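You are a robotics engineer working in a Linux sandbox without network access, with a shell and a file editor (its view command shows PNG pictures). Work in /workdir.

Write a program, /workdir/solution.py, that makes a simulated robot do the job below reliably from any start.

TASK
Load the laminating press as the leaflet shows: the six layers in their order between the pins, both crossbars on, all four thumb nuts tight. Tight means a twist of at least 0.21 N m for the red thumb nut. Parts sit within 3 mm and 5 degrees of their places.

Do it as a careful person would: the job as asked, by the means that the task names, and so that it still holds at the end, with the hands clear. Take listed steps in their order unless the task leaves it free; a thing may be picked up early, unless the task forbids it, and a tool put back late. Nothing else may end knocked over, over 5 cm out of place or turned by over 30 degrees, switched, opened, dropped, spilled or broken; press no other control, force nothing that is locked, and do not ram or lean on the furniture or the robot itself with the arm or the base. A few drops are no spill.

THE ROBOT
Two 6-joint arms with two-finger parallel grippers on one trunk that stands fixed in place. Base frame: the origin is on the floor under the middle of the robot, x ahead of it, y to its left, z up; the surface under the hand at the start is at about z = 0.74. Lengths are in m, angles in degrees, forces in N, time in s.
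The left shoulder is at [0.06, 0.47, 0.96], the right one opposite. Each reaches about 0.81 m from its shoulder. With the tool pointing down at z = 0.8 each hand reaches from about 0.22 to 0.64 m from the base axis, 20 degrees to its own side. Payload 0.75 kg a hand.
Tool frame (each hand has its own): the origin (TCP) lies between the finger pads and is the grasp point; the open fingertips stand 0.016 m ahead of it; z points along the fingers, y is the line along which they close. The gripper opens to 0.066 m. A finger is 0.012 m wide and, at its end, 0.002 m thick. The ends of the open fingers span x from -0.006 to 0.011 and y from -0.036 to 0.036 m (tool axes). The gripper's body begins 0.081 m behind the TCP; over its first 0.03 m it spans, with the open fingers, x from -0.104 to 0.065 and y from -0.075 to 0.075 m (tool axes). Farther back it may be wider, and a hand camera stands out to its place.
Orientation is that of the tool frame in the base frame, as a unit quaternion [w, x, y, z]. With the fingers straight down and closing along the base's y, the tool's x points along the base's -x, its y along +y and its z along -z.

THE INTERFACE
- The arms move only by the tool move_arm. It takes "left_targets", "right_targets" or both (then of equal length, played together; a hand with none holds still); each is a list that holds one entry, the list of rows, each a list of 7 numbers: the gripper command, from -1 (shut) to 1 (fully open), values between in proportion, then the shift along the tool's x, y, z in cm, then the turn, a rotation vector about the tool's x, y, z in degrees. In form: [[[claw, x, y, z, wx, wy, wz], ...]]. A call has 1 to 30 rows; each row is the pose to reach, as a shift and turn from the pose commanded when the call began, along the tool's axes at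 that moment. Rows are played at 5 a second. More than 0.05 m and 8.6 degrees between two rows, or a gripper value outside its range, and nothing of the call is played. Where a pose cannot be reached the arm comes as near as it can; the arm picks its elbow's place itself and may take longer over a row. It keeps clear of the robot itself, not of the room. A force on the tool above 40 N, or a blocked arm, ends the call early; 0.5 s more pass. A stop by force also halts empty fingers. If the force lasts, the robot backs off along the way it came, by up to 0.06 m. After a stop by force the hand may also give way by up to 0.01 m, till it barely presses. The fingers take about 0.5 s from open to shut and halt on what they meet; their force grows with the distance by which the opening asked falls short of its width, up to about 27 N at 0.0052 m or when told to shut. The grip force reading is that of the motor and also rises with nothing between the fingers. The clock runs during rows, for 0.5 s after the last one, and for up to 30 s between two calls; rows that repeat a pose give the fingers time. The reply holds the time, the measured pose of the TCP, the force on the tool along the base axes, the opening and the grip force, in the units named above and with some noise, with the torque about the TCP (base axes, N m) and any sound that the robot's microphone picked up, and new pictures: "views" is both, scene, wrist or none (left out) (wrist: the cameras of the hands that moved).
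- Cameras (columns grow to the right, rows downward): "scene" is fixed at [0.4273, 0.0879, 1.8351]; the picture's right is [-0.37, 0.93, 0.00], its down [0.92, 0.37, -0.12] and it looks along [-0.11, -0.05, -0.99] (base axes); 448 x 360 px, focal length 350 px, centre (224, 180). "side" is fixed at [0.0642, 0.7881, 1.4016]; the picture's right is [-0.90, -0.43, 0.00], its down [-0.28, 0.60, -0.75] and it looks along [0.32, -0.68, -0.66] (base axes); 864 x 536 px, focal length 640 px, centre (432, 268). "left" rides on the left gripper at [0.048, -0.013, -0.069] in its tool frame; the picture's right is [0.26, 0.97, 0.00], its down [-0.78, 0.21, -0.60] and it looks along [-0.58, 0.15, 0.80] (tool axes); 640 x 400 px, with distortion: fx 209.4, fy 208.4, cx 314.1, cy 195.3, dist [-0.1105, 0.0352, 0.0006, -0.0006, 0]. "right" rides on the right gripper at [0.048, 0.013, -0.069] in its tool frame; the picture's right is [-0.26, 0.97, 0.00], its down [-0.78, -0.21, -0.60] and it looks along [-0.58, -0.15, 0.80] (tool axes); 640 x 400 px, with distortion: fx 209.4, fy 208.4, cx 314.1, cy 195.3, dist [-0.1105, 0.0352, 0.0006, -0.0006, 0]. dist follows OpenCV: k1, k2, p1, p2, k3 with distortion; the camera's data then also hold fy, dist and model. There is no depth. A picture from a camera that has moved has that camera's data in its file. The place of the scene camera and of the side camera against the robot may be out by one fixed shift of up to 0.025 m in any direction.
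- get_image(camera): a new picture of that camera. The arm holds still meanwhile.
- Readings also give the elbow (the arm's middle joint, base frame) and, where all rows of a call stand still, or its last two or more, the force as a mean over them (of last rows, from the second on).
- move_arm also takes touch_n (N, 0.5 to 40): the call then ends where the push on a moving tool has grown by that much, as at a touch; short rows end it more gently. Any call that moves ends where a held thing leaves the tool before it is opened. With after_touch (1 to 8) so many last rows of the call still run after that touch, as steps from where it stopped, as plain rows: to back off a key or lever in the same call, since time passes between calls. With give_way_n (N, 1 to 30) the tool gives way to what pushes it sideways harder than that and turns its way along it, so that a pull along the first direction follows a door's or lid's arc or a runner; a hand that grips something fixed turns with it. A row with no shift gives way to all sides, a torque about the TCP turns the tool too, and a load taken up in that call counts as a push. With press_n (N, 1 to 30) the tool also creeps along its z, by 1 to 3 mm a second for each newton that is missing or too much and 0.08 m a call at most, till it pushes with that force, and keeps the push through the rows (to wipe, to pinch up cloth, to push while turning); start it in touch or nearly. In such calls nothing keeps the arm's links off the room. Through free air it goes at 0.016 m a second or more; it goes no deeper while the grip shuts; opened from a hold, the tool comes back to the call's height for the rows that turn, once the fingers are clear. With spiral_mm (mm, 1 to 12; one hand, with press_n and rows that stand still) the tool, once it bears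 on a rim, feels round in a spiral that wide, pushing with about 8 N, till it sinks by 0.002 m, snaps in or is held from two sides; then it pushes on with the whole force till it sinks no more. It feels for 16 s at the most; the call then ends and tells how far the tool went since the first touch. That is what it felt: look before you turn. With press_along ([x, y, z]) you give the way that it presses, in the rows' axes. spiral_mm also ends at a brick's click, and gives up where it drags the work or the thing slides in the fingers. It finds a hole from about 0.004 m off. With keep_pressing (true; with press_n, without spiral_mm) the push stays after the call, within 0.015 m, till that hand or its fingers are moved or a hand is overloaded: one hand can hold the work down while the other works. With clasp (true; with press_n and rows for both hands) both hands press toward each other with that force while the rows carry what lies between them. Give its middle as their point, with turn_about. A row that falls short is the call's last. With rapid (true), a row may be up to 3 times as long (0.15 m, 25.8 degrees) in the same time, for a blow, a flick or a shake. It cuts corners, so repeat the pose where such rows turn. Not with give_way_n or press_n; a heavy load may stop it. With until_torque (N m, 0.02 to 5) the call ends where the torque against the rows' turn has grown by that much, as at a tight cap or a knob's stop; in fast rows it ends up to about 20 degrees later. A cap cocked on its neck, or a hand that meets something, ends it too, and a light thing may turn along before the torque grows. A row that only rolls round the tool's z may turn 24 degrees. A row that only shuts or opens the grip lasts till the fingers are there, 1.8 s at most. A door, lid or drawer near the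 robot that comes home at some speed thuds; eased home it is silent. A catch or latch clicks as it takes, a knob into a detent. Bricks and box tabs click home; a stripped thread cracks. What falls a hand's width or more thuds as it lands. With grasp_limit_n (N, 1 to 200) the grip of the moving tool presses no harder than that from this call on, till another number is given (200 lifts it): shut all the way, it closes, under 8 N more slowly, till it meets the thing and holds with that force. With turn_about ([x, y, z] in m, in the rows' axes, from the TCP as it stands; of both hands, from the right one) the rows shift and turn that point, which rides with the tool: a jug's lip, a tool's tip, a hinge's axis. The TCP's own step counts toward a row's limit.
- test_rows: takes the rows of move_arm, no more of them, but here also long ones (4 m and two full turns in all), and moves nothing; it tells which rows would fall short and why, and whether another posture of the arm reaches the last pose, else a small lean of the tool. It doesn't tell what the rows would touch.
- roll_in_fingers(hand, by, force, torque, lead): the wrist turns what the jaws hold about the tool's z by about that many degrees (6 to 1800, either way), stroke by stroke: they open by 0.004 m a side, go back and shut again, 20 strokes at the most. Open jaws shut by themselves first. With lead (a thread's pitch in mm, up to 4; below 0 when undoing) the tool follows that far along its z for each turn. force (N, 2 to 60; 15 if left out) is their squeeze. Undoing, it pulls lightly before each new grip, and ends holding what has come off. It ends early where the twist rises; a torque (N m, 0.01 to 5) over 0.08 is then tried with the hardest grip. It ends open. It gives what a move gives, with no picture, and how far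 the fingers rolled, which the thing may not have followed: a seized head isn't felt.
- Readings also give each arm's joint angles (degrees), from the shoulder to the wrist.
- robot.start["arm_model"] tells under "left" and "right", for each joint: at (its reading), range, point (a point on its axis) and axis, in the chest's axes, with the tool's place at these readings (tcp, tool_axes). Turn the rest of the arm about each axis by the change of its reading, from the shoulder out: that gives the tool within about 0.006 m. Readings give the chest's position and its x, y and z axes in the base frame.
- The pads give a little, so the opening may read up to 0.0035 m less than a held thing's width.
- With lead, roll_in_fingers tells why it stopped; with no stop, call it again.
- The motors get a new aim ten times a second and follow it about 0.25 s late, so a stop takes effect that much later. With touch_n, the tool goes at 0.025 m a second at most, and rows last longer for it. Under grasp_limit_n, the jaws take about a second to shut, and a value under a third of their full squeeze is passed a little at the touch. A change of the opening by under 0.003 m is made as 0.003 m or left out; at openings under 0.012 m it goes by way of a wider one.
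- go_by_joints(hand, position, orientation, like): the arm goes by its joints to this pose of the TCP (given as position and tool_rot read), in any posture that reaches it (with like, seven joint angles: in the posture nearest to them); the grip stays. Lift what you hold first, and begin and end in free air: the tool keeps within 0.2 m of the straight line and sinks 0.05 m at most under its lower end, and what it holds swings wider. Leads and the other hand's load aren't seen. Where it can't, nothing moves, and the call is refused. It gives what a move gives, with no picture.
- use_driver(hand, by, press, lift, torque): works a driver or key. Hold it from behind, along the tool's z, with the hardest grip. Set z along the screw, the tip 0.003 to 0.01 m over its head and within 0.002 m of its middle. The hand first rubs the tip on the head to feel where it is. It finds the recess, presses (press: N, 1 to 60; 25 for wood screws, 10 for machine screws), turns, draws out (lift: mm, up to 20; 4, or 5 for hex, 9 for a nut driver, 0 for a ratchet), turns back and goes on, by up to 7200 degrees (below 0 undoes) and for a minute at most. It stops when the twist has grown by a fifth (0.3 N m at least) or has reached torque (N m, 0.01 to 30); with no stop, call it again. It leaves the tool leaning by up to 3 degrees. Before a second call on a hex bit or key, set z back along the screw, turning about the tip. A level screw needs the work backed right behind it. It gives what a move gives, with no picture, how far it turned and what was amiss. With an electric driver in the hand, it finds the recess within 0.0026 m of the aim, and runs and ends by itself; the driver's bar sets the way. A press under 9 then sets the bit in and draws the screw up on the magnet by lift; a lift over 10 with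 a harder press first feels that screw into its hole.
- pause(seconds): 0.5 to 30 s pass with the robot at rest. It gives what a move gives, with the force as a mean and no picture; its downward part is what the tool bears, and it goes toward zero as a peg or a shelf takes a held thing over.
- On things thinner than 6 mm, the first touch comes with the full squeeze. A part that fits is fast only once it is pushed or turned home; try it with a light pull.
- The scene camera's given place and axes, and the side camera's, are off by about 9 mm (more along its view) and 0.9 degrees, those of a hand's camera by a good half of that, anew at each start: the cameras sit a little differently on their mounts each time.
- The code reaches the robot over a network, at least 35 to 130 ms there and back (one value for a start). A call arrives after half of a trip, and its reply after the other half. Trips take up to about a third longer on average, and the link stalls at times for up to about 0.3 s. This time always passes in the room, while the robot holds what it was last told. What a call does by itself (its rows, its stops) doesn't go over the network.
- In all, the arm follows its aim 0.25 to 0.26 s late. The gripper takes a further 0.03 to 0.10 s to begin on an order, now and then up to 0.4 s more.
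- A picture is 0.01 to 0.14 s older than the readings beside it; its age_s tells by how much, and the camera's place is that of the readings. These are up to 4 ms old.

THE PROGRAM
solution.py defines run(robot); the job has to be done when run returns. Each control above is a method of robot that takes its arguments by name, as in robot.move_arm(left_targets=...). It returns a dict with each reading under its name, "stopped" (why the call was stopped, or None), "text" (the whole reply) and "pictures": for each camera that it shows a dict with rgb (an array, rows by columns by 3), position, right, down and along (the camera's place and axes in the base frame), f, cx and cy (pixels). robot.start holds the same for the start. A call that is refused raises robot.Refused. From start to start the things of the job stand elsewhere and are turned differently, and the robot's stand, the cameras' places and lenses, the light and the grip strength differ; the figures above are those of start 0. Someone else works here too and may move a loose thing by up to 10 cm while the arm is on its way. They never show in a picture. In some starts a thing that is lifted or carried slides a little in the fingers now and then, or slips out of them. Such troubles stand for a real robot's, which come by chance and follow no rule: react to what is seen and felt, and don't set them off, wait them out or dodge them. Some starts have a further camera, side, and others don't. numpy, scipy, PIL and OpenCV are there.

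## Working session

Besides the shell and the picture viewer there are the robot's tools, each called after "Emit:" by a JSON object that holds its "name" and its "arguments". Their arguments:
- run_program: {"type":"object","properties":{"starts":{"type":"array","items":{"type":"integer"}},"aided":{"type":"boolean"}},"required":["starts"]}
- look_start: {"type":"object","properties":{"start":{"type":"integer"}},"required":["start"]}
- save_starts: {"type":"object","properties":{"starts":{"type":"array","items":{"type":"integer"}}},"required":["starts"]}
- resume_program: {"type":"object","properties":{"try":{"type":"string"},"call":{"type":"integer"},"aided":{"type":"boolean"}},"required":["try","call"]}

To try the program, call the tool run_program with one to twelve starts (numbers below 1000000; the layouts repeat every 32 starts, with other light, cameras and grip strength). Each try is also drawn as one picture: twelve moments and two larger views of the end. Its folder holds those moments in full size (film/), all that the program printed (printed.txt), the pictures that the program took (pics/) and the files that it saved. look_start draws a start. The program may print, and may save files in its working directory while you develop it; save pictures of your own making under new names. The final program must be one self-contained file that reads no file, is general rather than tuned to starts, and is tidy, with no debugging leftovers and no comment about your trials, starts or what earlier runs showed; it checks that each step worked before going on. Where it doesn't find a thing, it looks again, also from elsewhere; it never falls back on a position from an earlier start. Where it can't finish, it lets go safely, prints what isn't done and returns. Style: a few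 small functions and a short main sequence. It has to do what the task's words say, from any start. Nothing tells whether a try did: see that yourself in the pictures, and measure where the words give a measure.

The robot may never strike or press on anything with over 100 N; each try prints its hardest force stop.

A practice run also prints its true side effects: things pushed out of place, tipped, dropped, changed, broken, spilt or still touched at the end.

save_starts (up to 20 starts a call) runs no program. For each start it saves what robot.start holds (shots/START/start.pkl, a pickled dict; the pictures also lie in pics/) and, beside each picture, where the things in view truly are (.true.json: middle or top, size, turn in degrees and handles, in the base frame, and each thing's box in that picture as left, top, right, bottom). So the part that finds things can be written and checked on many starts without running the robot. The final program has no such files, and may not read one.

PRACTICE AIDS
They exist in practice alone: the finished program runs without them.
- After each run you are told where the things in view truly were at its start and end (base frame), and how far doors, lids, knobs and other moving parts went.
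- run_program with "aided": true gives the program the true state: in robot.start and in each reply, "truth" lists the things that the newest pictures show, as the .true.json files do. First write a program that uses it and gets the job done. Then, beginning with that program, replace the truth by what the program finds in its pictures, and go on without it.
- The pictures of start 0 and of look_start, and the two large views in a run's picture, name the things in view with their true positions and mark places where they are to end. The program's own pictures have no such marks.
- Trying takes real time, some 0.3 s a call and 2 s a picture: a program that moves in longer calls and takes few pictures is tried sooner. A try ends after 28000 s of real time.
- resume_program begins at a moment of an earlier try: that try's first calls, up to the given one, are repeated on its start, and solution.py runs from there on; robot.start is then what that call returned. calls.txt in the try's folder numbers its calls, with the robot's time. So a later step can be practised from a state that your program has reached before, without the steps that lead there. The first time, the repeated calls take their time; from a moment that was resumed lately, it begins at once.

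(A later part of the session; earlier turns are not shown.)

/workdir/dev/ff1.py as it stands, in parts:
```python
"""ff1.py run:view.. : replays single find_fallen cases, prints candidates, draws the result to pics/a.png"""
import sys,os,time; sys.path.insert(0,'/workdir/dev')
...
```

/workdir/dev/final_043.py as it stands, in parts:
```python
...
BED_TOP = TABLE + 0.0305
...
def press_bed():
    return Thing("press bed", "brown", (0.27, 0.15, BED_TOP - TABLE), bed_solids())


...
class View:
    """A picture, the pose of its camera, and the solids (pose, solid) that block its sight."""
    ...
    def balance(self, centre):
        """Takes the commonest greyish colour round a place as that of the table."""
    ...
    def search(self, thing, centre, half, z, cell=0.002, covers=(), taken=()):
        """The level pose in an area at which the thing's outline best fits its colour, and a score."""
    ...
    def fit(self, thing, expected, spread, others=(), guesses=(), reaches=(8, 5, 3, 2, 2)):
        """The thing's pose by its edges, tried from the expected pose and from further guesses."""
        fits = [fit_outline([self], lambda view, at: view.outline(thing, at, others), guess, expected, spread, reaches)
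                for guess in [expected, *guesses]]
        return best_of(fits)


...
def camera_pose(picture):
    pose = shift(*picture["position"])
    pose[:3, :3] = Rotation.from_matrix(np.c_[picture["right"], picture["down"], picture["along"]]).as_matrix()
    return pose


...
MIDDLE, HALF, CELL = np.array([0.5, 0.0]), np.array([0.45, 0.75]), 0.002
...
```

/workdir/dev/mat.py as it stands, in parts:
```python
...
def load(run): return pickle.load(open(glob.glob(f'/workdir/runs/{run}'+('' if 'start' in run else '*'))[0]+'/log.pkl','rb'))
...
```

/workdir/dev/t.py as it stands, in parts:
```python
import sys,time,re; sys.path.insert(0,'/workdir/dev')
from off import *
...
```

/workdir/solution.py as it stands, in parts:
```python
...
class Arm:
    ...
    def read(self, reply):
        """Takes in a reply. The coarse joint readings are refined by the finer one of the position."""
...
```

Emit:
{"name": "run_program", "arguments": {"starts": [5012,5013,5014,5015,5016,5017,5018,5019,5020,5021,5022,5023]}}

```text
start 5012: the program ran to its end; ended at 2043 s after 879 calls; force stops 0; side effects: none; picture: runs/043_start5012/film.png
truly, at the start (base frame, m): press bed middle [0.445, 0.08, 0.8], turned -91.0 degrees; cork pad middle [0.469, 0.367, 0.756], turned -96.0 degrees; green backing strip middle [0.315, -0.236, 0.755], turned -91.0 degrees; plywood core middle [0.308, 0.09, 0.747], turned 80.0 degrees; white laminate strip middle [0.31, 0.382, 0.755], turned -96.0 degrees; cork pad middle [0.48, -0.238, 0.756], turned -91.0 degrees; black caul middle [0.373, -0.263, 0.764], turned -110.0 degrees; beech crossbar middle [0.58, 0.124, 0.749], turned -80.0 degrees; beech crossbar middle [0.57, -0.034, 0.749], turned -106.0 degrees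; red thumb nut middle [0.677, 0.224, 0.749], turned -109.0 degrees; red thumb nut middle [0.592, 0.288, 0.749], turned -57.0 degrees; red thumb nut middle [0.559, -0.153, 0.749], turned -151.0 degrees; red thumb nut middle [0.556, -0.223, 0.749], turned 72.0 degrees; batten rest middle [0.4, -0.237, 0.747], turned -91.0 degrees; batten rest middle [0.39, 0.374, 0.747], turned -96.0 degrees; leaflet middle [0.726, -0.058, 0.873], turned -89.0 degrees
truly, at the end (base frame, m): press bed middle [0.352, 0.01, 0.8], turned -104.0 degrees; cork pad middle [0.352, 0.01, 0.772], turned -104.0 degrees; green backing strip middle [0.353, 0.01, 0.776], turned -104.0 degrees; plywood core middle [0.353, 0.011, 0.784], turned 76.0 degrees; white laminate strip middle [0.353, 0.011, 0.793], turned -104.0 degrees; cork pad middle [0.352, 0.01, 0.796], turned -104.0 degrees; black caul middle [0.352, 0.01, 0.808], turned -104.0 degrees; beech crossbar middle [0.365, 0.063, 0.825], turned 166.0 degrees; beech crossbar middle [0.34, -0.042, 0.825], turned -14.0 degrees; red thumb nut middle [0.414, 0.051, 0.843], turned 9.0 degrees; red thumb nut middle [0.317, 0.076, 0.844], turned 35.0 degrees; red thumb nut middle [0.388, -0.055, 0.843], turned -6.0 degrees; red thumb nut middle [0.291, -0.031, 0.844], turned -94.0 degrees
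The press is loaded and its four thumb nuts are tight.

start 5013: the program ran to its end; ended at 1909 s after 827 calls; force stops 0; side effects: none; picture: runs/043_start5013/film.png
truly, at the start (base frame, m): press bed middle [0.38, -0.06, 0.8], turned -73.0 degrees; cork pad middle [0.468, 0.224, 0.756], turned -87.0 degrees; green backing strip middle [0.305, -0.373, 0.755], turned -86.0 degrees; plywood core middle [0.296, 0.228, 0.763], turned -86.0 degrees; white laminate strip middle [0.308, 0.215, 0.755], turned -87.0 degrees; cork pad middle [0.47, -0.361, 0.756], turned -86.0 degrees; black caul middle [0.291, -0.446, 0.765], turned -80.0 degrees; beech crossbar middle [0.581, 0.05, 0.749], turned 73.0 degrees; beech crossbar middle [0.56, -0.144, 0.749], turned -81.0 degrees; red thumb nut middle [0.631, 0.239, 0.749], turned -88.0 degrees; red thumb nut middle [0.554, 0.198, 0.749], turned 178.0 degrees; red thumb nut middle [0.589, -0.258, 0.749], turned -16.0 degrees; red thumb nut middle [0.582, -0.358, 0.749], turned -67.0 degrees; batten rest middle [0.39, -0.367, 0.747], turned -86.0 degrees; batten rest middle [0.388, 0.22, 0.747], turned -87.0 degrees
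truly, at the end (base frame, m): press bed middle [0.345, -0.018, 0.8], turned -83.0 degrees; cork pad middle [0.345, -0.018, 0.796], turned -83.0 degrees; green backing strip middle [0.345, -0.018, 0.776], turned -84.0 degrees; plywood core middle [0.345, -0.018, 0.784], turned -84.0 degrees; white laminate strip middle [0.345, -0.017, 0.793], turned -84.0 degrees; cork pad middle [0.345, -0.017, 0.772], turned -83.0 degrees; black caul middle [0.345, -0.018, 0.808], turned 96.0 degrees; beech crossbar middle [0.339, 0.036, 0.826], turned 7.0 degrees; beech crossbar middle [0.35, -0.073, 0.826], turned 6.0 degrees; red thumb nut middle [0.388, 0.043, 0.844], turned -48.0 degrees; red thumb nut middle [0.289, 0.031, 0.844], turned -67.0 degrees; red thumb nut middle [0.401, -0.067, 0.844], turned -101.0 degrees; red thumb nut middle [0.301, -0.078, 0.844], turned 139.0 degrees
The press is loaded and its four thumb nuts are tight.

start 5014: the program ran to its end; ended at 1854 s after 840 calls; force stops 0; side effects: none; picture: runs/043_start5014/film.png
truly, at the start (base frame, m): press bed middle [0.355, 0.112, 0.8], turned -120.0 degrees; cork pad middle [0.416, 0.416, 0.756], turned -87.0 degrees; green backing strip middle [0.271, -0.227, 0.755], turned -69.0 degrees; plywood core middle [0.322, 0.433, 0.761], turned -77.0 degrees; white laminate strip middle [0.257, 0.407, 0.755], turned -87.0 degrees; cork pad middle [0.425, -0.168, 0.756], turned -69.0 degrees; black caul middle [0.3, -0.226, 0.765], turned -137.0 degrees; beech crossbar middle [0.532, 0.175, 0.749], turned -81.0 degrees; beech crossbar middle [0.535, 0.003, 0.749], turned -89.0 degrees; red thumb nut middle [0.509, 0.401, 0.749], turned -66.0 degrees; red thumb nut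 middle [0.52, 0.327, 0.749], turned -73.0 degrees; red thumb nut middle [0.629, -0.116, 0.749], turned 159.0 degrees; red thumb nut middle [0.561, -0.3, 0.749], turned 104.0 degrees; batten rest middle [0.336, 0.412, 0.747], turned -87.0 degrees; batten rest middle [0.35, -0.196, 0.747], turned -69.0 degrees; leaflet middle [0.673, 0.19, 0.873], turned -91.0 degrees
truly, at the end (base frame, m): press bed middle [0.284, 0.031, 0.8], turned -102.0 degrees; cork pad middle [0.284, 0.03, 0.772], turned -102.0 degrees; green backing strip middle [0.285, 0.031, 0.776], turned -102.0 degrees; plywood core middle [0.284, 0.031, 0.784], turned -102.0 degrees; white laminate strip middle [0.284, 0.031, 0.793], turned -102.0 degrees; cork pad middle [0.284, 0.031, 0.796], turned -102.0 degrees; black caul middle [0.284, 0.031, 0.808], turned -102.0 degrees; beech crossbar middle [0.295, 0.084, 0.826], turned -12.0 degrees; beech crossbar middle [0.273, -0.023, 0.826], turned -11.0 degrees; red thumb nut middle [0.246, 0.094, 0.844], turned 51.0 degrees; red thumb nut middle [0.344, 0.074, 0.843], turned -108.0 degrees; red thumb nut middle [0.322, -0.033, 0.843], turned -87.0 degrees; red thumb nut middle [0.224, -0.013, 0.844], turned -37.0 degrees
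The press is loaded and its four thumb nuts are tight.

start 5015: the program ran to its end; ended at 1901 s after 853 calls; force stops 0; side effects: none; picture: runs/043_start5015/film.png
truly, at the start (base frame, m): press bed middle [0.423, 0.003, 0.8], turned -99.0 degrees; cork pad middle [0.475, 0.287, 0.756], turned -85.0 degrees; green backing strip middle [0.327, -0.278, 0.755], turned -104.0 degrees; plywood core middle [0.317, 0.303, 0.763], turned 52.0 degrees; white laminate strip middle [0.316, 0.273, 0.755], turned -85.0 degrees; cork pad middle [0.487, -0.318, 0.756], turned -104.0 degrees; black caul middle [0.341, -0.258, 0.765], turned -118.0 degrees; beech crossbar middle [0.584, 0.097, 0.749], turned -90.0 degrees; beech crossbar middle [0.576, -0.096, 0.749], turned -86.0 degrees; red thumb nut middle [0.558, 0.344, 0.749], turned -97.0 degrees; red thumb nut middle [0.578, 0.264, 0.749], turned -71.0 degrees; red thumb nut middle [0.596, -0.212, 0.749], turned -91.0 degrees; red thumb nut middle [0.655, -0.298, 0.749], turned -66.0 degrees; batten rest middle [0.395, 0.28, 0.747], turned -85.0 degrees; batten rest middle [0.409, -0.299, 0.747], turned -104.0 degrees
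truly, at the end (base frame, m): press bed middle [0.347, -0.004, 0.8], turned -79.0 degrees; cork pad middle [0.347, -0.003, 0.772], turned -79.0 degrees; green backing strip middle [0.346, -0.004, 0.776], turned -79.0 degrees; plywood core middle [0.347, -0.004, 0.784], turned -79.0 degrees; white laminate strip middle [0.346, -0.005, 0.793], turned -79.0 degrees; cork pad middle [0.347, -0.004, 0.796], turned -79.0 degrees; black caul middle [0.347, -0.004, 0.808], turned -79.0 degrees; beech crossbar middle [0.337, 0.049, 0.826], turned -169.0 degrees; beech crossbar middle [0.358, -0.058, 0.826], turned -169.0 degrees; red thumb nut middle [0.287, 0.04, 0.844], turned -47.0 degrees; red thumb nut middle [0.385, 0.06, 0.844], turned -76.0 degrees; red thumb nut middle [0.309, -0.068, 0.844], turned 91.0 degrees; red thumb nut middle [0.407, -0.048, 0.844], turned 53.0 degrees
The press is loaded and its four thumb nuts are tight.

start 5016: the program ran to its end; ended at 1941 s after 858 calls; force stops 0; side effects: none; picture: runs/043_start5016/film.png
truly, at the start (base frame, m): press bed middle [0.407, -0.075, 0.8], turned 81.0 degrees; cork pad middle [0.521, 0.274, 0.756], turned -80.0 degrees; green backing strip middle [0.37, -0.335, 0.755], turned -90.0 degrees; plywood core middle [0.426, 0.232, 0.761], turned 96.0 degrees; white laminate strip middle [0.363, 0.247, 0.755], turned -80.0 degrees; cork pad middle [0.535, -0.335, 0.756], turned -90.0 degrees; black caul middle [0.442, -0.414, 0.762], turned -98.0 degrees; beech crossbar middle [0.644, 0.044, 0.749], turned -99.0 degrees; beech crossbar middle [0.646, -0.147, 0.749], turned -102.0 degrees; red thumb nut middle [0.649, 0.218, 0.749], turned -95.0 degrees; red thumb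 nut middle [0.569, 0.056, 0.749], turned -115.0 degrees; red thumb nut middle [0.614, -0.267, 0.749], turned -80.0 degrees; red thumb nut middle [0.66, -0.327, 0.749], turned 56.0 degrees; batten rest middle [0.455, -0.335, 0.747], turned -90.0 degrees; batten rest middle [0.442, 0.26, 0.747], turned -80.0 degrees
truly, at the end (base frame, m): press bed middle [0.368, -0.013, 0.8], turned 88.0 degrees; cork pad middle [0.368, -0.013, 0.796], turned -92.0 degrees; green backing strip middle [0.368, -0.014, 0.776], turned -92.0 degrees; plywood core middle [0.368, -0.013, 0.784], turned 88.0 degrees; white laminate strip middle [0.367, -0.013, 0.793], turned -92.0 degrees; cork pad middle [0.368, -0.013, 0.772], turned -92.0 degrees; black caul middle [0.368, -0.013, 0.808], turned -92.0 degrees; beech crossbar middle [0.37, 0.043, 0.826], turned -2.0 degrees; beech crossbar middle [0.366, -0.067, 0.826], turned -2.0 degrees; red thumb nut middle [0.32, 0.044, 0.844], turned 155.0 degrees; red thumb nut middle [0.42, 0.04, 0.844], turned 117.0 degrees; red thumb nut middle [0.315, -0.066, 0.844], turned 106.0 degrees; red thumb nut middle [0.415, -0.07, 0.844], turned -62.0 degrees
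The press is loaded and its four thumb nuts are tight.

start 5017: the program ran to its end; ended at 2040 s after 910 calls; force stops 0; side effects: none; picture: runs/043_start5017/film.png
truly, at the start (base frame, m): press bed middle [0.419, -0.09, 0.8], turned -94.0 degrees; cork pad middle [0.483, 0.204, 0.756], turned -93.0 degrees; green backing strip middle [0.317, -0.383, 0.755], turned -82.0 degrees; plywood core middle [0.293, 0.216, 0.763], turned -99.0 degrees; white laminate strip middle [0.323, 0.213, 0.755], turned -93.0 degrees; cork pad middle [0.481, -0.36, 0.756], turned -82.0 degrees; black caul middle [0.329, -0.342, 0.765], turned -40.0 degrees; beech crossbar middle [0.56, -0.029, 0.749], turned -93.0 degrees; beech crossbar middle [0.564, -0.19, 0.749], turned -101.0 degrees; red thumb nut middle [0.571, 0.182, 0.749], turned -79.0 degrees; red thumb nut middle [0.564, 0.124, 0.749], turned -154.0 degrees; red thumb nut middle [0.585, -0.297, 0.749], turned -110.0 degrees; red thumb nut middle [0.703, -0.327, 0.749], turned -141.0 degrees; batten rest middle [0.403, 0.208, 0.747], turned -93.0 degrees; batten rest middle [0.401, -0.371, 0.747], turned -82.0 degrees; leaflet middle [0.756, 0.031, 0.873], turned -106.0 degrees
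truly, at the end (base frame, m): press bed middle [0.315, -0.036, 0.8], turned -94.0 degrees; cork pad middle [0.316, -0.035, 0.796], turned -94.0 degrees; green backing strip middle [0.316, -0.036, 0.776], turned 86.0 degrees; plywood core middle [0.316, -0.036, 0.784], turned -94.0 degrees; white laminate strip middle [0.316, -0.036, 0.793], turned -94.0 degrees; cork pad middle [0.316, -0.035, 0.772], turned -94.0 degrees; black caul middle [0.315, -0.036, 0.808], turned 86.0 degrees; beech crossbar middle [0.318, 0.019, 0.826], turned 176.0 degrees; beech crossbar middle [0.311, -0.091, 0.826], turned 176.0 degrees; red thumb nut middle [0.269, 0.022, 0.844], turned 45.0 degrees; red thumb nut middle [0.369, 0.016, 0.844], turned -151.0 degrees; red thumb nut middle [0.262, -0.087, 0.844], turned 58.0 degrees; red thumb nut middle [0.362, -0.094, 0.844], turned 39.0 degrees
The press is loaded and its four thumb nuts are tight.

start 5018: the program ran to its end; ended at 1993 s after 871 calls; force stops 0; side effects: none; picture: runs/043_start5018/film.png
truly, at the start (base frame, m): press bed middle [0.351, -0.023, 0.8], turned 6.0 degrees; cork pad middle [0.421, 0.331, 0.756], turned -104.0 degrees; green backing strip middle [0.263, -0.238, 0.755], turned -94.0 degrees; plywood core middle [0.292, 0.218, 0.756], turned -104.0 degrees; white laminate strip middle [0.266, 0.371, 0.755], turned -104.0 degrees; cork pad middle [0.427, -0.251, 0.756], turned -94.0 degrees; black caul middle [0.289, -0.233, 0.765], turned 149.0 degrees; beech crossbar middle [0.527, 0.14, 0.749], turned -91.0 degrees; beech crossbar middle [0.528, -0.016, 0.749], turned -87.0 degrees; red thumb nut middle [0.601, 0.327, 0.749], turned -62.0 degrees; red thumb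 nut middle [0.434, 0.161, 0.749], turned -83.0 degrees; red thumb nut middle [0.521, -0.205, 0.749], turned -90.0 degrees; red thumb nut middle [0.584, -0.258, 0.749], turned -177.0 degrees; batten rest middle [0.348, -0.244, 0.747], turned -94.0 degrees; batten rest middle [0.343, 0.351, 0.747], turned -104.0 degrees; leaflet middle [0.69, 0.002, 0.873], turned -99.0 degrees
truly, at the end (base frame, m): press bed middle [0.344, -0.025, 0.8], turned 6.0 degrees; cork pad middle [0.344, -0.026, 0.772], turned 6.0 degrees; green backing strip middle [0.344, -0.026, 0.776], turned 6.0 degrees; plywood core middle [0.344, -0.025, 0.784], turned 6.0 degrees; white laminate strip middle [0.345, -0.025, 0.793], turned 6.0 degrees; cork pad middle [0.344, -0.026, 0.796], turned -174.0 degrees; black caul middle [0.344, -0.026, 0.808], turned -174.0 degrees; beech crossbar middle [0.289, -0.03, 0.826], turned -84.0 degrees; beech crossbar middle [0.4, -0.019, 0.826], turned -84.0 degrees; red thumb nut middle [0.394, 0.03, 0.844], turned -52.0 degrees; red thumb nut middle [0.284, 0.019, 0.844], turned 79.0 degrees; red thumb nut middle [0.294, -0.081, 0.844], turned 90.0 degrees; red thumb nut middle [0.404, -0.07, 0.843], turned 22.0 degrees
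The press is loaded and its four thumb nuts are tight.

start 5019: the program ran to its end; ended at 2100 s after 879 calls; force stops 0; side effects: none; picture: runs/043_start5019/film.png
truly, at the start (base frame, m): press bed middle [0.39, -0.05, 0.8], turned -90.0 degrees; cork pad middle [0.435, 0.235, 0.756], turned -90.0 degrees; green backing strip middle [0.27, -0.335, 0.755], turned -90.0 degrees; plywood core middle [0.241, 0.066, 0.754], turned -74.0 degrees; white laminate strip middle [0.275, 0.235, 0.755], turned -90.0 degrees; cork pad middle [0.435, -0.335, 0.756], turned -90.0 degrees; black caul middle [0.351, -0.389, 0.763], turned 101.0 degrees; beech crossbar middle [0.525, 0.04, 0.749], turned -90.0 degrees; beech crossbar middle [0.525, -0.14, 0.749], turned -90.0 degrees; red thumb nut middle [0.512, 0.266, 0.749], turned -76.0 degrees; red thumb nut middle [0.525, 0.16, 0.749], turned -90.0 degrees; red thumb nut middle [0.525, -0.26, 0.749], turned -90.0 degrees; red thumb nut middle [0.508, -0.371, 0.749], turned 95.0 degrees; batten rest middle [0.355, -0.335, 0.747], turned -90.0 degrees; batten rest middle [0.355, 0.235, 0.747], turned -90.0 degrees
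truly, at the end (base frame, m): press bed middle [0.32, -0.01, 0.8], turned -76.0 degrees; cork pad middle [0.32, -0.01, 0.796], turned -77.0 degrees; green backing strip middle [0.321, -0.011, 0.776], turned -76.0 degrees; plywood core middle [0.321, -0.01, 0.784], turned -76.0 degrees; white laminate strip middle [0.32, -0.01, 0.793], turned -76.0 degrees; cork pad middle [0.32, -0.011, 0.772], turned -77.0 degrees; black caul middle [0.32, -0.011, 0.808], turned 104.0 degrees; beech crossbar middle [0.309, 0.042, 0.826], turned -167.0 degrees; beech crossbar middle [0.332, -0.064, 0.826], turned -167.0 degrees; red thumb nut middle [0.259, 0.031, 0.844], turned 38.0 degrees; red thumb nut middle [0.356, 0.055, 0.844], turned -53.0 degrees; red thumb nut middle [0.382, -0.052, 0.844], turned -122.0 degrees; red thumb nut middle [0.284, -0.076, 0.844], turned -78.0 degrees
The press is loaded and its four thumb nuts are tight.

start 5020: the program ran to its end; ended at 2440 s after 1056 calls; force stops 0; side effects: none; picture: runs/043_start5020/film.png
truly, at the start (base frame, m): press bed middle [0.387, -0.062, 0.8], turned 172.0 degrees; cork pad middle [0.483, 0.203, 0.756], turned -89.0 degrees; green backing strip middle [0.318, -0.34, 0.755], turned -93.0 degrees; plywood core middle [0.344, 0.2, 0.763], turned 35.0 degrees; white laminate strip middle [0.323, 0.199, 0.755], turned -89.0 degrees; cork pad middle [0.482, -0.349, 0.756], turned -93.0 degrees; black caul middle [0.326, -0.285, 0.765], turned 75.0 degrees; beech crossbar middle [0.575, 0.043, 0.749], turned -101.0 degrees; beech crossbar middle [0.586, -0.173, 0.749], turned -87.0 degrees; red thumb nut middle [0.64, 0.194, 0.749], turned 59.0 degrees; red thumb nut middle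 [0.586, 0.158, 0.749], turned -89.0 degrees; red thumb nut middle [0.568, -0.373, 0.749], turned -47.0 degrees; red thumb nut middle [0.679, -0.436, 0.749], turned -176.0 degrees; batten rest middle [0.403, -0.344, 0.747], turned -93.0 degrees; batten rest middle [0.403, 0.201, 0.747], turned -89.0 degrees; leaflet middle [0.76, -0.14, 0.873], turned -99.0 degrees
truly, at the end (base frame, m): press bed middle [0.385, 0.023, 0.8], turned 166.0 degrees; cork pad middle [0.385, 0.023, 0.796], turned -14.0 degrees; green backing strip middle [0.385, 0.022, 0.776], turned 166.0 degrees; plywood core middle [0.385, 0.023, 0.784], turned -13.0 degrees; white laminate strip middle [0.386, 0.023, 0.793], turned -14.0 degrees; cork pad middle [0.385, 0.023, 0.772], turned 166.0 degrees; black caul middle [0.385, 0.022, 0.808], turned -14.0 degrees; beech crossbar middle [0.439, 0.01, 0.826], turned -103.0 degrees; beech crossbar middle [0.332, 0.035, 0.826], turned -104.0 degrees; red thumb nut middle [0.45, 0.058, 0.844], turned -64.0 degrees; red thumb nut middle [0.343, 0.084, 0.844], turned 125.0 degrees; red thumb nut middle [0.32, -0.013, 0.844], turned 101.0 degrees; red thumb nut middle [0.427, -0.039, 0.843], turned 50.0 degrees
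The press is loaded and its four thumb nuts are tight.

start 5021: the program ran to its end; ended at 2349 s after 996 calls; force stops 0; side effects: none; picture: runs/043_start5021/film.png
truly, at the start (base frame, m): press bed middle [0.442, 0.052, 0.8], turned -78.0 degrees; cork pad middle [0.525, 0.358, 0.756], turned -87.0 degrees; green backing strip middle [0.366, -0.242, 0.755], turned -91.0 degrees; plywood core middle [0.437, 0.447, 0.759], turned 85.0 degrees; white laminate strip middle [0.365, 0.35, 0.755], turned -87.0 degrees; cork pad middle [0.531, -0.244, 0.756], turned -91.0 degrees; black caul middle [0.364, -0.322, 0.765], turned -57.0 degrees; beech crossbar middle [0.617, 0.151, 0.749], turned -101.0 degrees; beech crossbar middle [0.58, -0.052, 0.749], turned -85.0 degrees; red thumb nut middle [0.604, 0.394, 0.749], turned -107.0 degrees; red thumb nut middle [0.603, 0.256, 0.749], turned -99.0 degrees; red thumb nut middle [0.668, -0.179, 0.749], turned -91.0 degrees; red thumb nut middle [0.653, -0.12, 0.749], turned 159.0 degrees; batten rest middle [0.451, -0.243, 0.747], turned -91.0 degrees; batten rest middle [0.445, 0.354, 0.747], turned -87.0 degrees
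truly, at the end (base frame, m): press bed middle [0.365, 0.012, 0.8], turned -98.0 degrees; cork pad middle [0.365, 0.012, 0.772], turned -98.0 degrees; green backing strip middle [0.365, 0.013, 0.776], turned -98.0 degrees; plywood core middle [0.365, 0.012, 0.784], turned -98.0 degrees; white laminate strip middle [0.365, 0.013, 0.793], turned -98.0 degrees; cork pad middle [0.365, 0.013, 0.796], turned -98.0 degrees; black caul middle [0.365, 0.013, 0.808], turned 82.0 degrees; beech crossbar middle [0.373, 0.068, 0.826], turned 172.0 degrees; beech crossbar middle [0.357, -0.041, 0.826], turned -8.0 degrees; red thumb nut middle [0.323, 0.074, 0.844], turned 5.0 degrees; red thumb nut middle [0.422, 0.06, 0.844], turned 32.0 degrees; red thumb nut middle [0.307, -0.035, 0.844], turned 24.0 degrees; red thumb nut middle [0.406, -0.049, 0.843], turned -161.0 degrees
The press is loaded and its four thumb nuts are tight.

start 5022: the program ran to its end; ended at 1983 s after 885 calls; force stops 0; side effects: none; picture: runs/043_start5022/film.png
truly, at the start (base frame, m): press bed middle [0.438, -0.058, 0.8], turned -82.0 degrees; cork pad middle [0.483, 0.224, 0.756], turned -93.0 degrees; green backing strip middle [0.324, -0.379, 0.76], turned -86.0 degrees; plywood core middle [0.367, 0.324, 0.762], turned -74.0 degrees; white laminate strip middle [0.323, 0.232, 0.755], turned -93.0 degrees; cork pad middle [0.489, -0.368, 0.756], turned -86.0 degrees; black caul middle [0.29, -0.202, 0.757], turned -84.0 degrees; beech crossbar middle [0.575, 0.025, 0.749], turned -96.0 degrees; beech crossbar middle [0.57, -0.153, 0.749], turned -95.0 degrees; red thumb nut middle [0.657, 0.252, 0.749], turned 93.0 degrees; red thumb nut middle [0.643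, 0.118, 0.749], turned -98.0 degrees; red thumb nut middle [0.57, -0.294, 0.749], turned -90.0 degrees; red thumb nut middle [0.576, -0.357, 0.749], turned -15.0 degrees; batten rest middle [0.403, 0.228, 0.747], turned -93.0 degrees
truly, at the end (base frame, m): press bed middle [0.314, -0.026, 0.8], turned -86.0 degrees; cork pad middle [0.313, -0.025, 0.796], turned -86.0 degrees; green backing strip middle [0.314, -0.026, 0.776], turned -86.0 degrees; plywood core middle [0.314, -0.025, 0.784], turned -86.0 degrees; white laminate strip middle [0.313, -0.025, 0.793], turned -85.0 degrees; cork pad middle [0.314, -0.025, 0.772], turned -86.0 degrees; black caul middle [0.314, -0.026, 0.808], turned -86.0 degrees; beech crossbar middle [0.31, 0.028, 0.826], turned -176.0 degrees; beech crossbar middle [0.317, -0.081, 0.826], turned 5.0 degrees; red thumb nut middle [0.26, 0.025, 0.844], turned -75.0 degrees; red thumb nut middle [0.359, 0.033, 0.844], turned -34.0 degrees; red thumb nut middle [0.368, -0.077, 0.844], turned -124.0 degrees; red thumb nut middle [0.268, -0.084, 0.844], turned 152.0 degrees
The press is loaded and its four thumb nuts are tight.

start 5023: the program ran to its end; ended at 2304 s after 968 calls; force stops 0; side effects: none; picture: runs/043_start5023/film.png
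truly, at the start (base frame, m): press bed middle [0.44, -0.097, 0.8], turned -88.0 degrees; cork pad middle [0.515, 0.206, 0.756], turned -98.0 degrees; green backing strip middle [0.356, -0.4, 0.755], turned -103.0 degrees; plywood core middle [0.352, 0.205, 0.763], turned -117.0 degrees; white laminate strip middle [0.356, 0.227, 0.755], turned -98.0 degrees; cork pad middle [0.517, -0.437, 0.756], turned -103.0 degrees; black caul middle [0.398, -0.326, 0.765], turned -14.0 degrees; beech crossbar middle [0.618, -0.037, 0.749], turned -112.0 degrees; beech crossbar middle [0.6, -0.2, 0.749], turned -89.0 degrees; red thumb nut middle [0.643, 0.2, 0.749], turned -78.0 degrees; red thumb nut middle [0.615, 0.116, 0.749], turned -93.0 degrees; red thumb nut middle [0.616, -0.326, 0.749], turned -107.0 degrees; red thumb nut middle [0.685, -0.426, 0.749], turned 41.0 degrees; batten rest middle [0.439, -0.419, 0.747], turned -103.0 degrees; batten rest middle [0.436, 0.216, 0.747], turned -98.0 degrees
truly, at the end (base frame, m): press bed middle [0.359, -0.038, 0.8], turned -90.0 degrees; cork pad middle [0.358, -0.038, 0.796], turned -90.0 degrees; green backing strip middle [0.359, -0.038, 0.776], turned -90.0 degrees; plywood core middle [0.359, -0.038, 0.784], turned -90.0 degrees; white laminate strip middle [0.359, -0.038, 0.793], turned -90.0 degrees; cork pad middle [0.359, -0.038, 0.772], turned -90.0 degrees; black caul middle [0.359, -0.038, 0.808], turned 90.0 degrees; beech crossbar middle [0.359, 0.018, 0.826], turned 180.0 degrees; beech crossbar middle [0.359, -0.093, 0.826], turned -1.0 degrees; red thumb nut middle [0.309, 0.017, 0.844], turned 110.0 degrees; red thumb nut middle [0.409, 0.017, 0.844], turned 125.0 degrees; red thumb nut middle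 [0.309, -0.093, 0.844], turned 48.0 degrees; red thumb nut middle [0.409, -0.093, 0.844], turned -162.0 degrees
The press is loaded and its four thumb nuts are tight.
```

```bash
cd /workdir && cmp solution.py dev/final_043.py && echo same; ls runs/043_start5012; head -c 700 runs/043_start5012/calls.txt; echo; echo; grep -il "thud\|left the tool" runs/042*/calls.txt; echo ---; grep -i "thud\|left the tool\|stopped\|crack\|refus" runs/043*/calls.txt | cut -c1-260
```

```text
same
calls.txt
film
film.png
pics
printed.txt
solution.py
1 6.8 s move_arm
2 8.7 s move_arm
3 9.5 s go_by_joints
4 16.1 s move_arm
5 18.2 s move_arm
6 19.0 s go_by_joints
7 19.1 s get_image
8 36.9 s move_arm
9 38.9 s move_arm
10 39.0 s get_image
11 48.6 s move_arm
12 48.8 s get_image
13 60.3 s move_arm
14 60.4 s get_image
15 73.9 s move_arm
16 74.1 s get_image
17 86.8 s move_arm
18 86.9 s get_image
19 96.5 s move_arm
20 96.8 s get_image
21 108.5 s move_arm
22 108.7 s get_image
23 115.6 s move_arm
24 118.5 s move_arm
25 118.6 s get_image
26 120.7 s move_arm
27 120.8 s get_image
28 126.0 s move_arm
29 126.9 s go_by_joints
30 127.0 s get_image
31 137.2 s move_arm
32 139.8 s move_arm
33 140.0 s get_image
34 151.5 s move_arm
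35 151.6 s get_image
36 162.

---
```

View /workdir/runs/043_start5021/film.png

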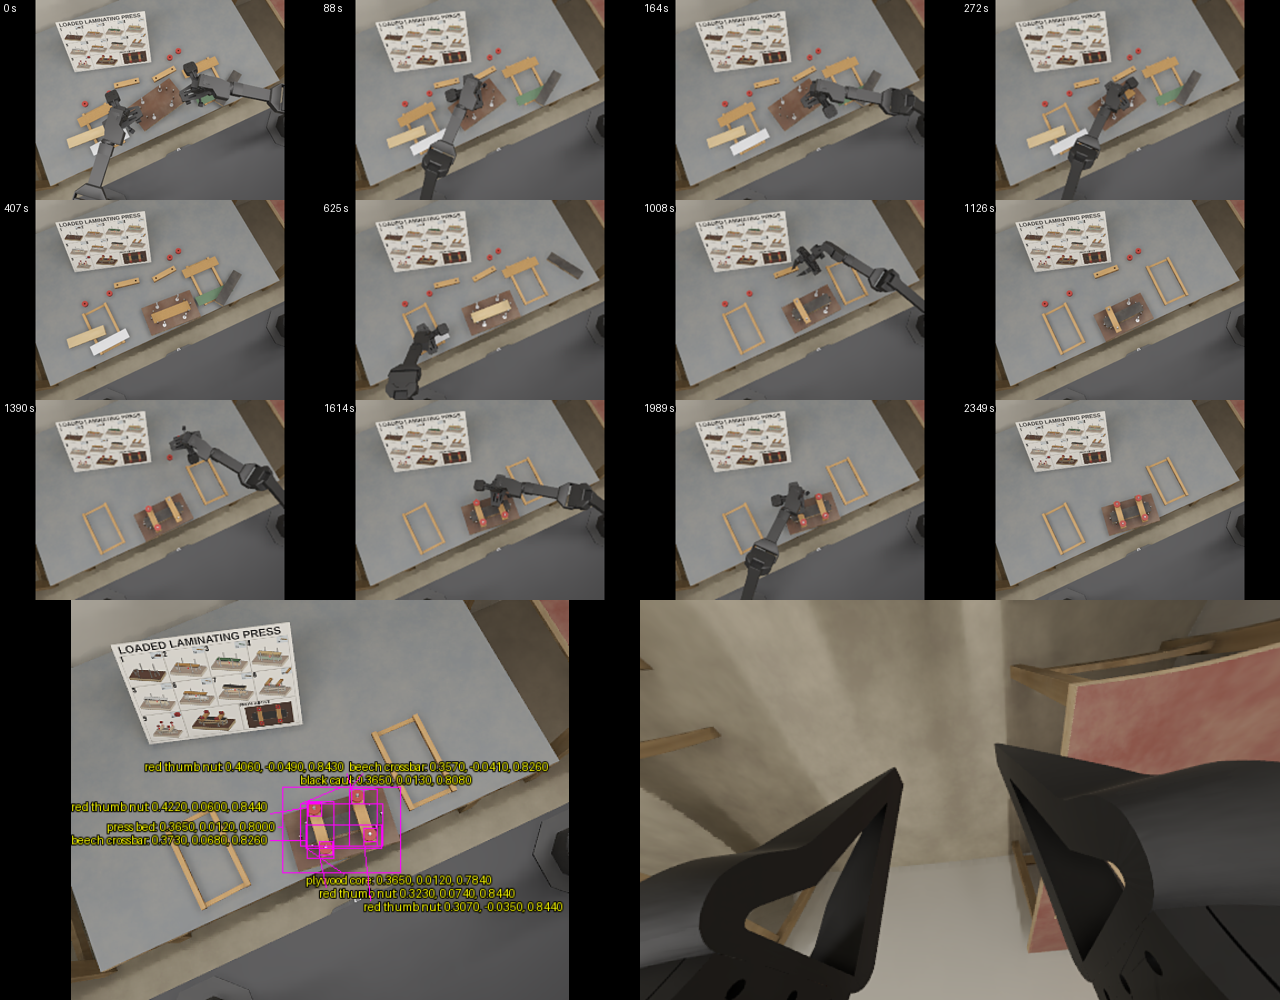

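```bash
cd /workdir && ls runs/043_start5021/pics | head -5; for d in runs/043_start*; do echo $d $(ls $d/pics | grep 'scene.png' | cut -d_ -f1 | tr '\n' ' '); done; cut -d' ' -f4- runs/043*/calls.txt | sort | uniq -c
```

```text
000_left.json
000_left.png
000_right.json
000_right.png
000_scene.json
runs/043_start5012 000 009 041 072 145 165
runs/043_start5013 000 008 040 071 170
runs/043_start5014 000 008 040 071 121 141
runs/043_start5015 000 009 041 071 094 163
runs/043_start5016 000 008 040 071 153 173 192
runs/043_start5017 000 008 041 072 172 192 211 230 250
runs/043_start5018 000 009 042 073 177
runs/043_start5019 000 008 040 071 157 256
runs/043_start5020 000 008 041 072 1025 171 192 211 247 267 465 483 631 842
runs/043_start5021 000 009 041 071 124 144 361 399 419 437 580 598
runs/043_start5022 000 009 041 072 172 192 871
runs/043_start5023 000 008 040 071 125 175 195 233 273 447 465
   1970 get_image
    213 go_by_joints
   8639 move_arm
```

```bash
cd /workdir && cat > dev/retries.py <<'E'
"""retries.py RUNPREFIX : scene pictures that did not follow a pull of the bed, with the hand's pictures before them"""
import sys,glob,json,os; sys.path.insert(0,'/workdir/dev')
from final_043 import *
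rows=[]
for d in sorted(glob.glob(f'runs/{sys.argv[1]}_start*')):
    files=sorted(glob.glob(d+'/pics/*.png'),key=lambda f:int(os.path.basename(f).split('_')[0]))
    last=None;out=[]
    for k,f in enumerate([f for f in files if 'scene' in f][3:]):
        p=json.load(open(f[:-3]+'json'));p['rgb']=cv2.imread(f)[...,::-1]
        v=View(p,camera_pose(p));v.balance(MIDDLE);bed=press_bed()
        g,_=v.search(bed,MIDDLE-(0.08,0),(0.2,0.35),BED_TOP,0.003,{'tan','green','plywood','white','black','red'} if k else ())
        pose,_=v.fit(bed,g,(0.02,0.02,0.02,0.1,0.1,5),reaches=(4,3,2,2))
        if last is not None:
            moved=norm((pose-last)[:2,3])*1000;out.append((os.path.basename(f).split('_')[0],round(moved)))
            if moved<4:
                i=files.index(f);row=np.hstack([cv2.resize(cv2.imread(x),(480,330)) for x in files[i-2:i+2]])
                cv2.putText(row,d[-4:]+' '+' '.join(os.path.basename(x)[:-4] for x in files[i-2:i+2]),(5,20),0,.6,(0,255,255),2);rows.append(row)
        last=pose
    print(d,out)
cv2.imwrite('pics/a.png',np.vstack(rows))
E
python3 -B dev/retries.py 043
```

```text
runs/043_start5012 [('145', 83), ('165', 30)]
runs/043_start5013 [('170', 53)]
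runs/043_start5014 [('121', 77), ('141', 30)]
runs/043_start5015 [('094', 61), ('163', 0)]
runs/043_start5016 [('153', 63), ('173', 3), ('192', 7)]
runs/043_start5017 [('172', 81), ('192', 10), ('211', 11), ('230', 12), ('250', 8)]
runs/043_start5018 [('177', 44)]
runs/043_start5019 [('157', 0), ('256', 76)]
runs/043_start5020 [('171', 15), ('192', 22), ('211', 9), ('247', 0), ('267', 21), ('465', 0), ('483', 12), ('631', 35), ('842', 5), ('1025', 1)]
runs/043_start5021 [('124', 70), ('144', 14), ('361', 0), ('399', 20), ('419', 40), ('437', 19), ('580', 47), ('598', 34)]
runs/043_start5022 [('172', 82), ('192', 44), ('871', 7)]
runs/043_start5023 [('125', 0), ('175', 73), ('195', 15), ('233', 12), ('273', 20), ('447', 17), ('465', 16)]
```

View /workdir/pics/a.png

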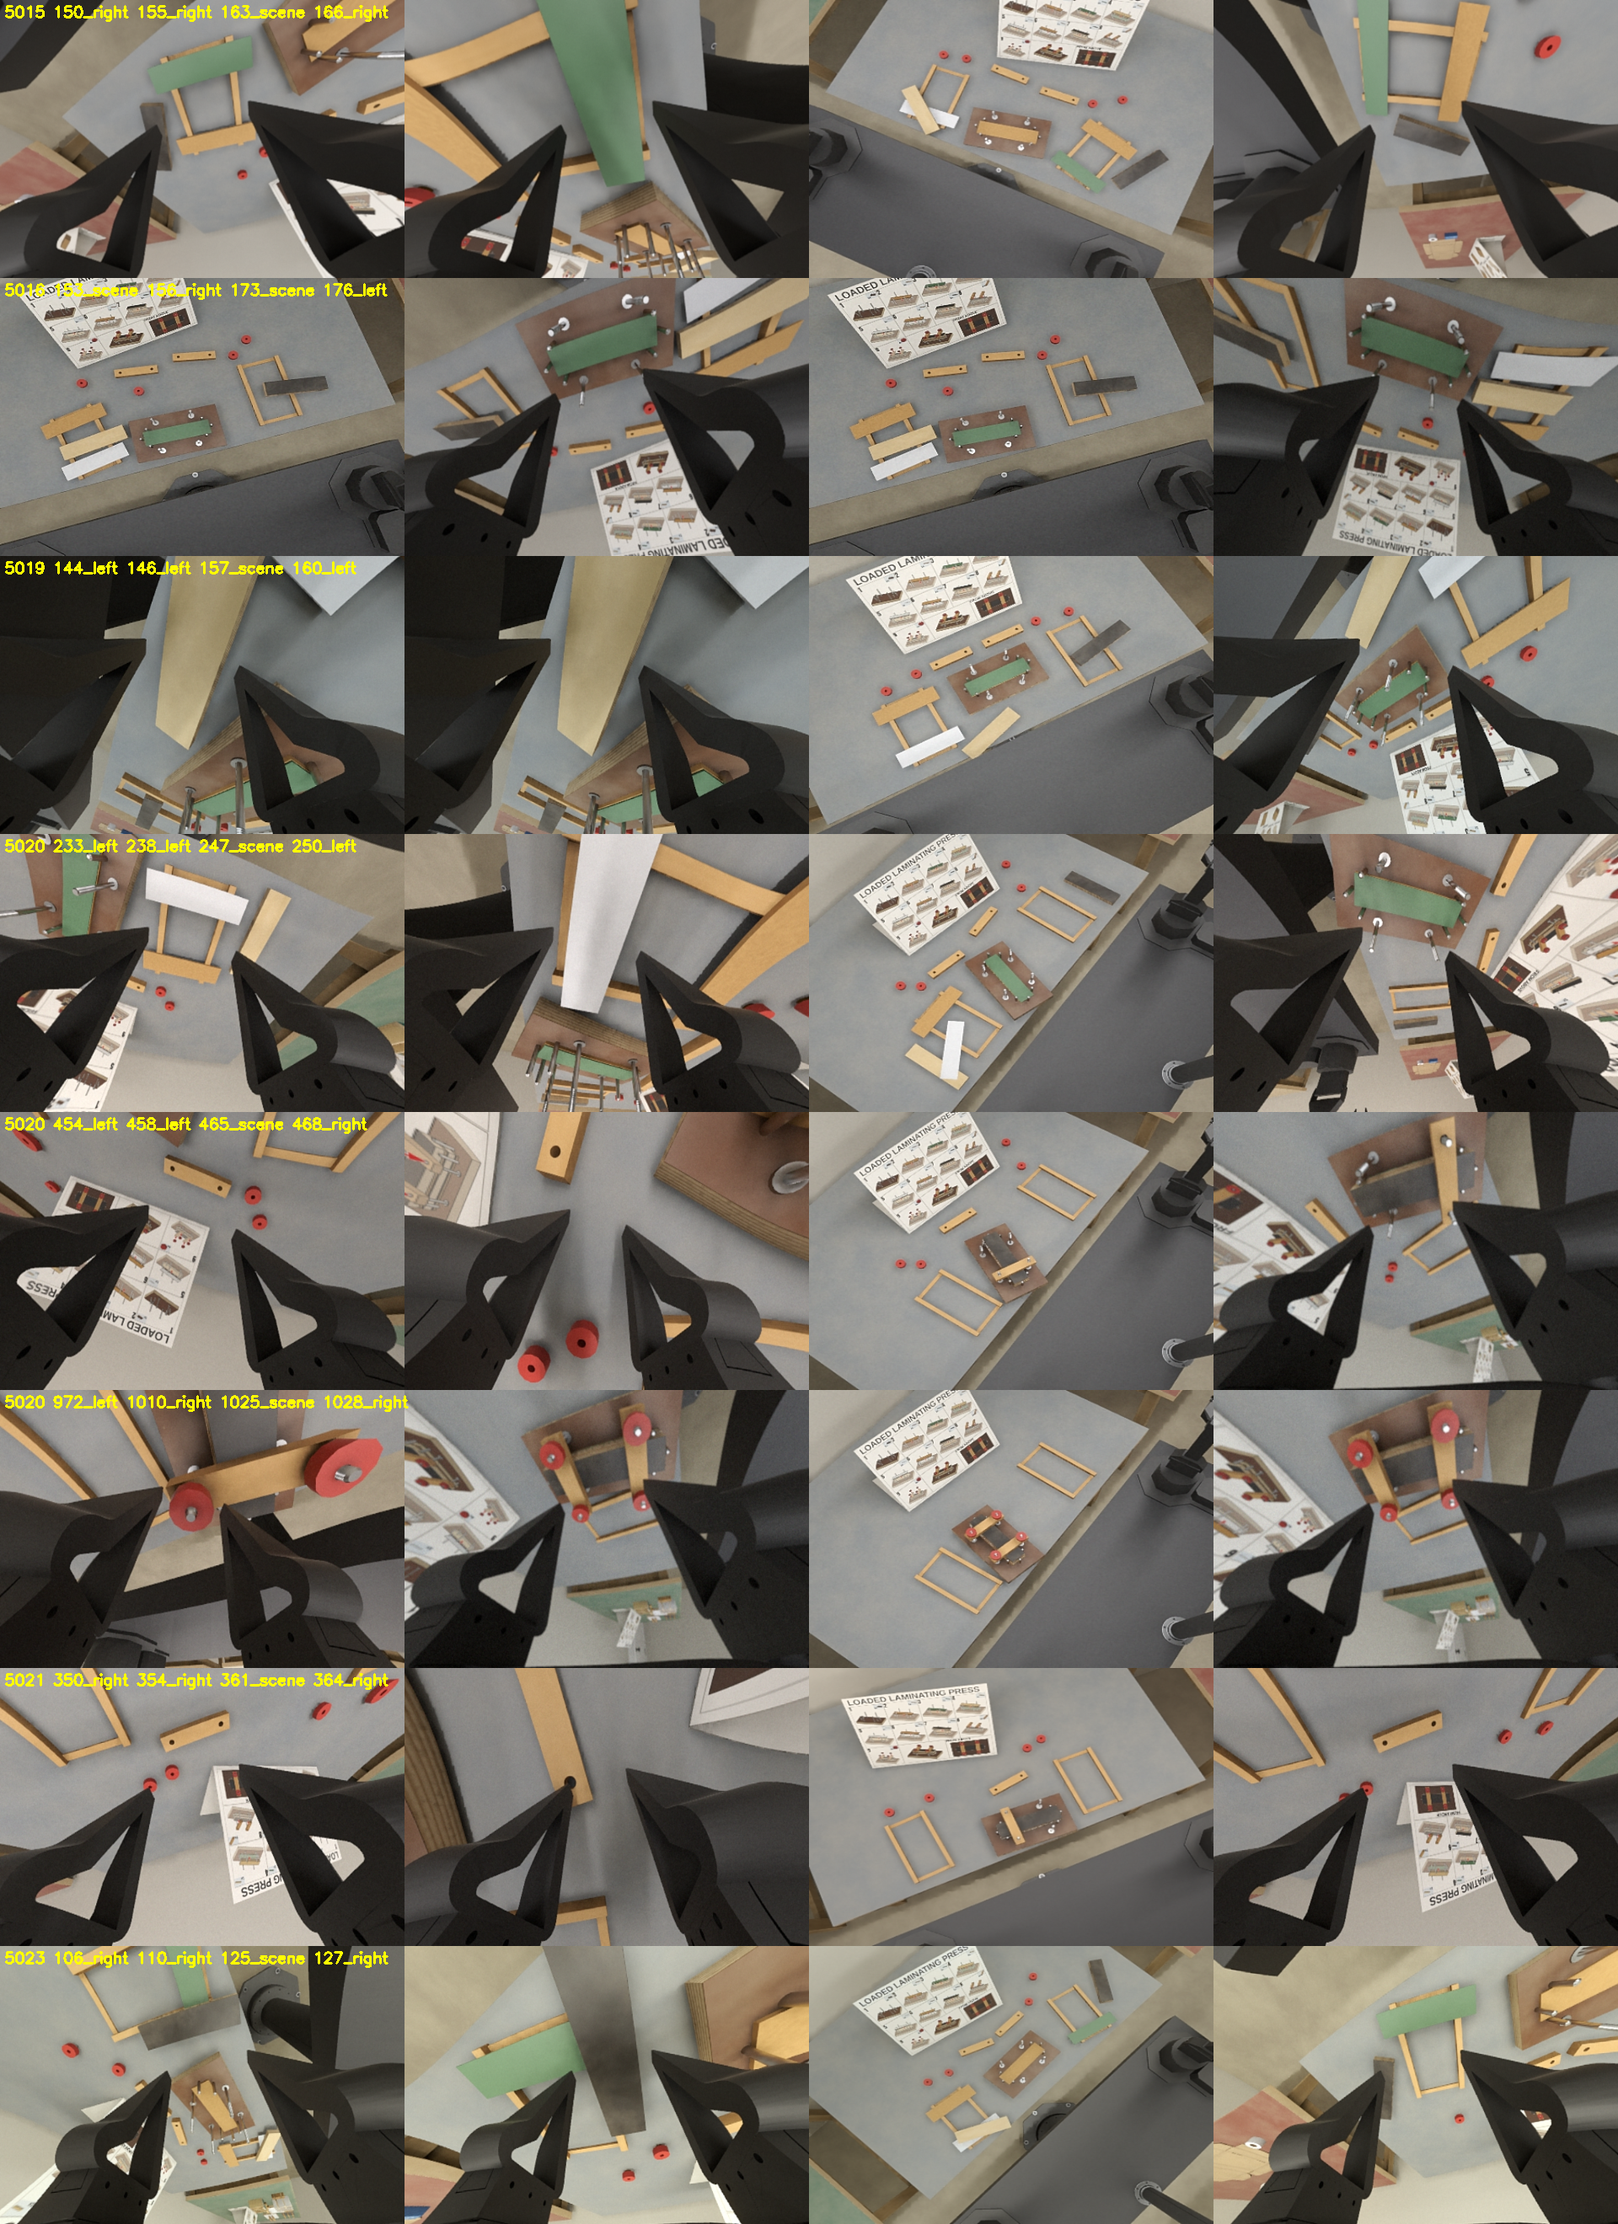

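```bash
cd /workdir && cmp solution.py dev/final_043.py && echo identical && python -c "import ast;ast.parse(open('solution.py').read());print('parses')" && wc -l solution.py && grep -nE "open\(|truth|pickle|imwrite|np\.load|np\.save" solution.py; ls -dt */ | head
```

```text
identical
parses
1607 solution.py
dev/
runs/
src/
shots/
pics/
start0/
```

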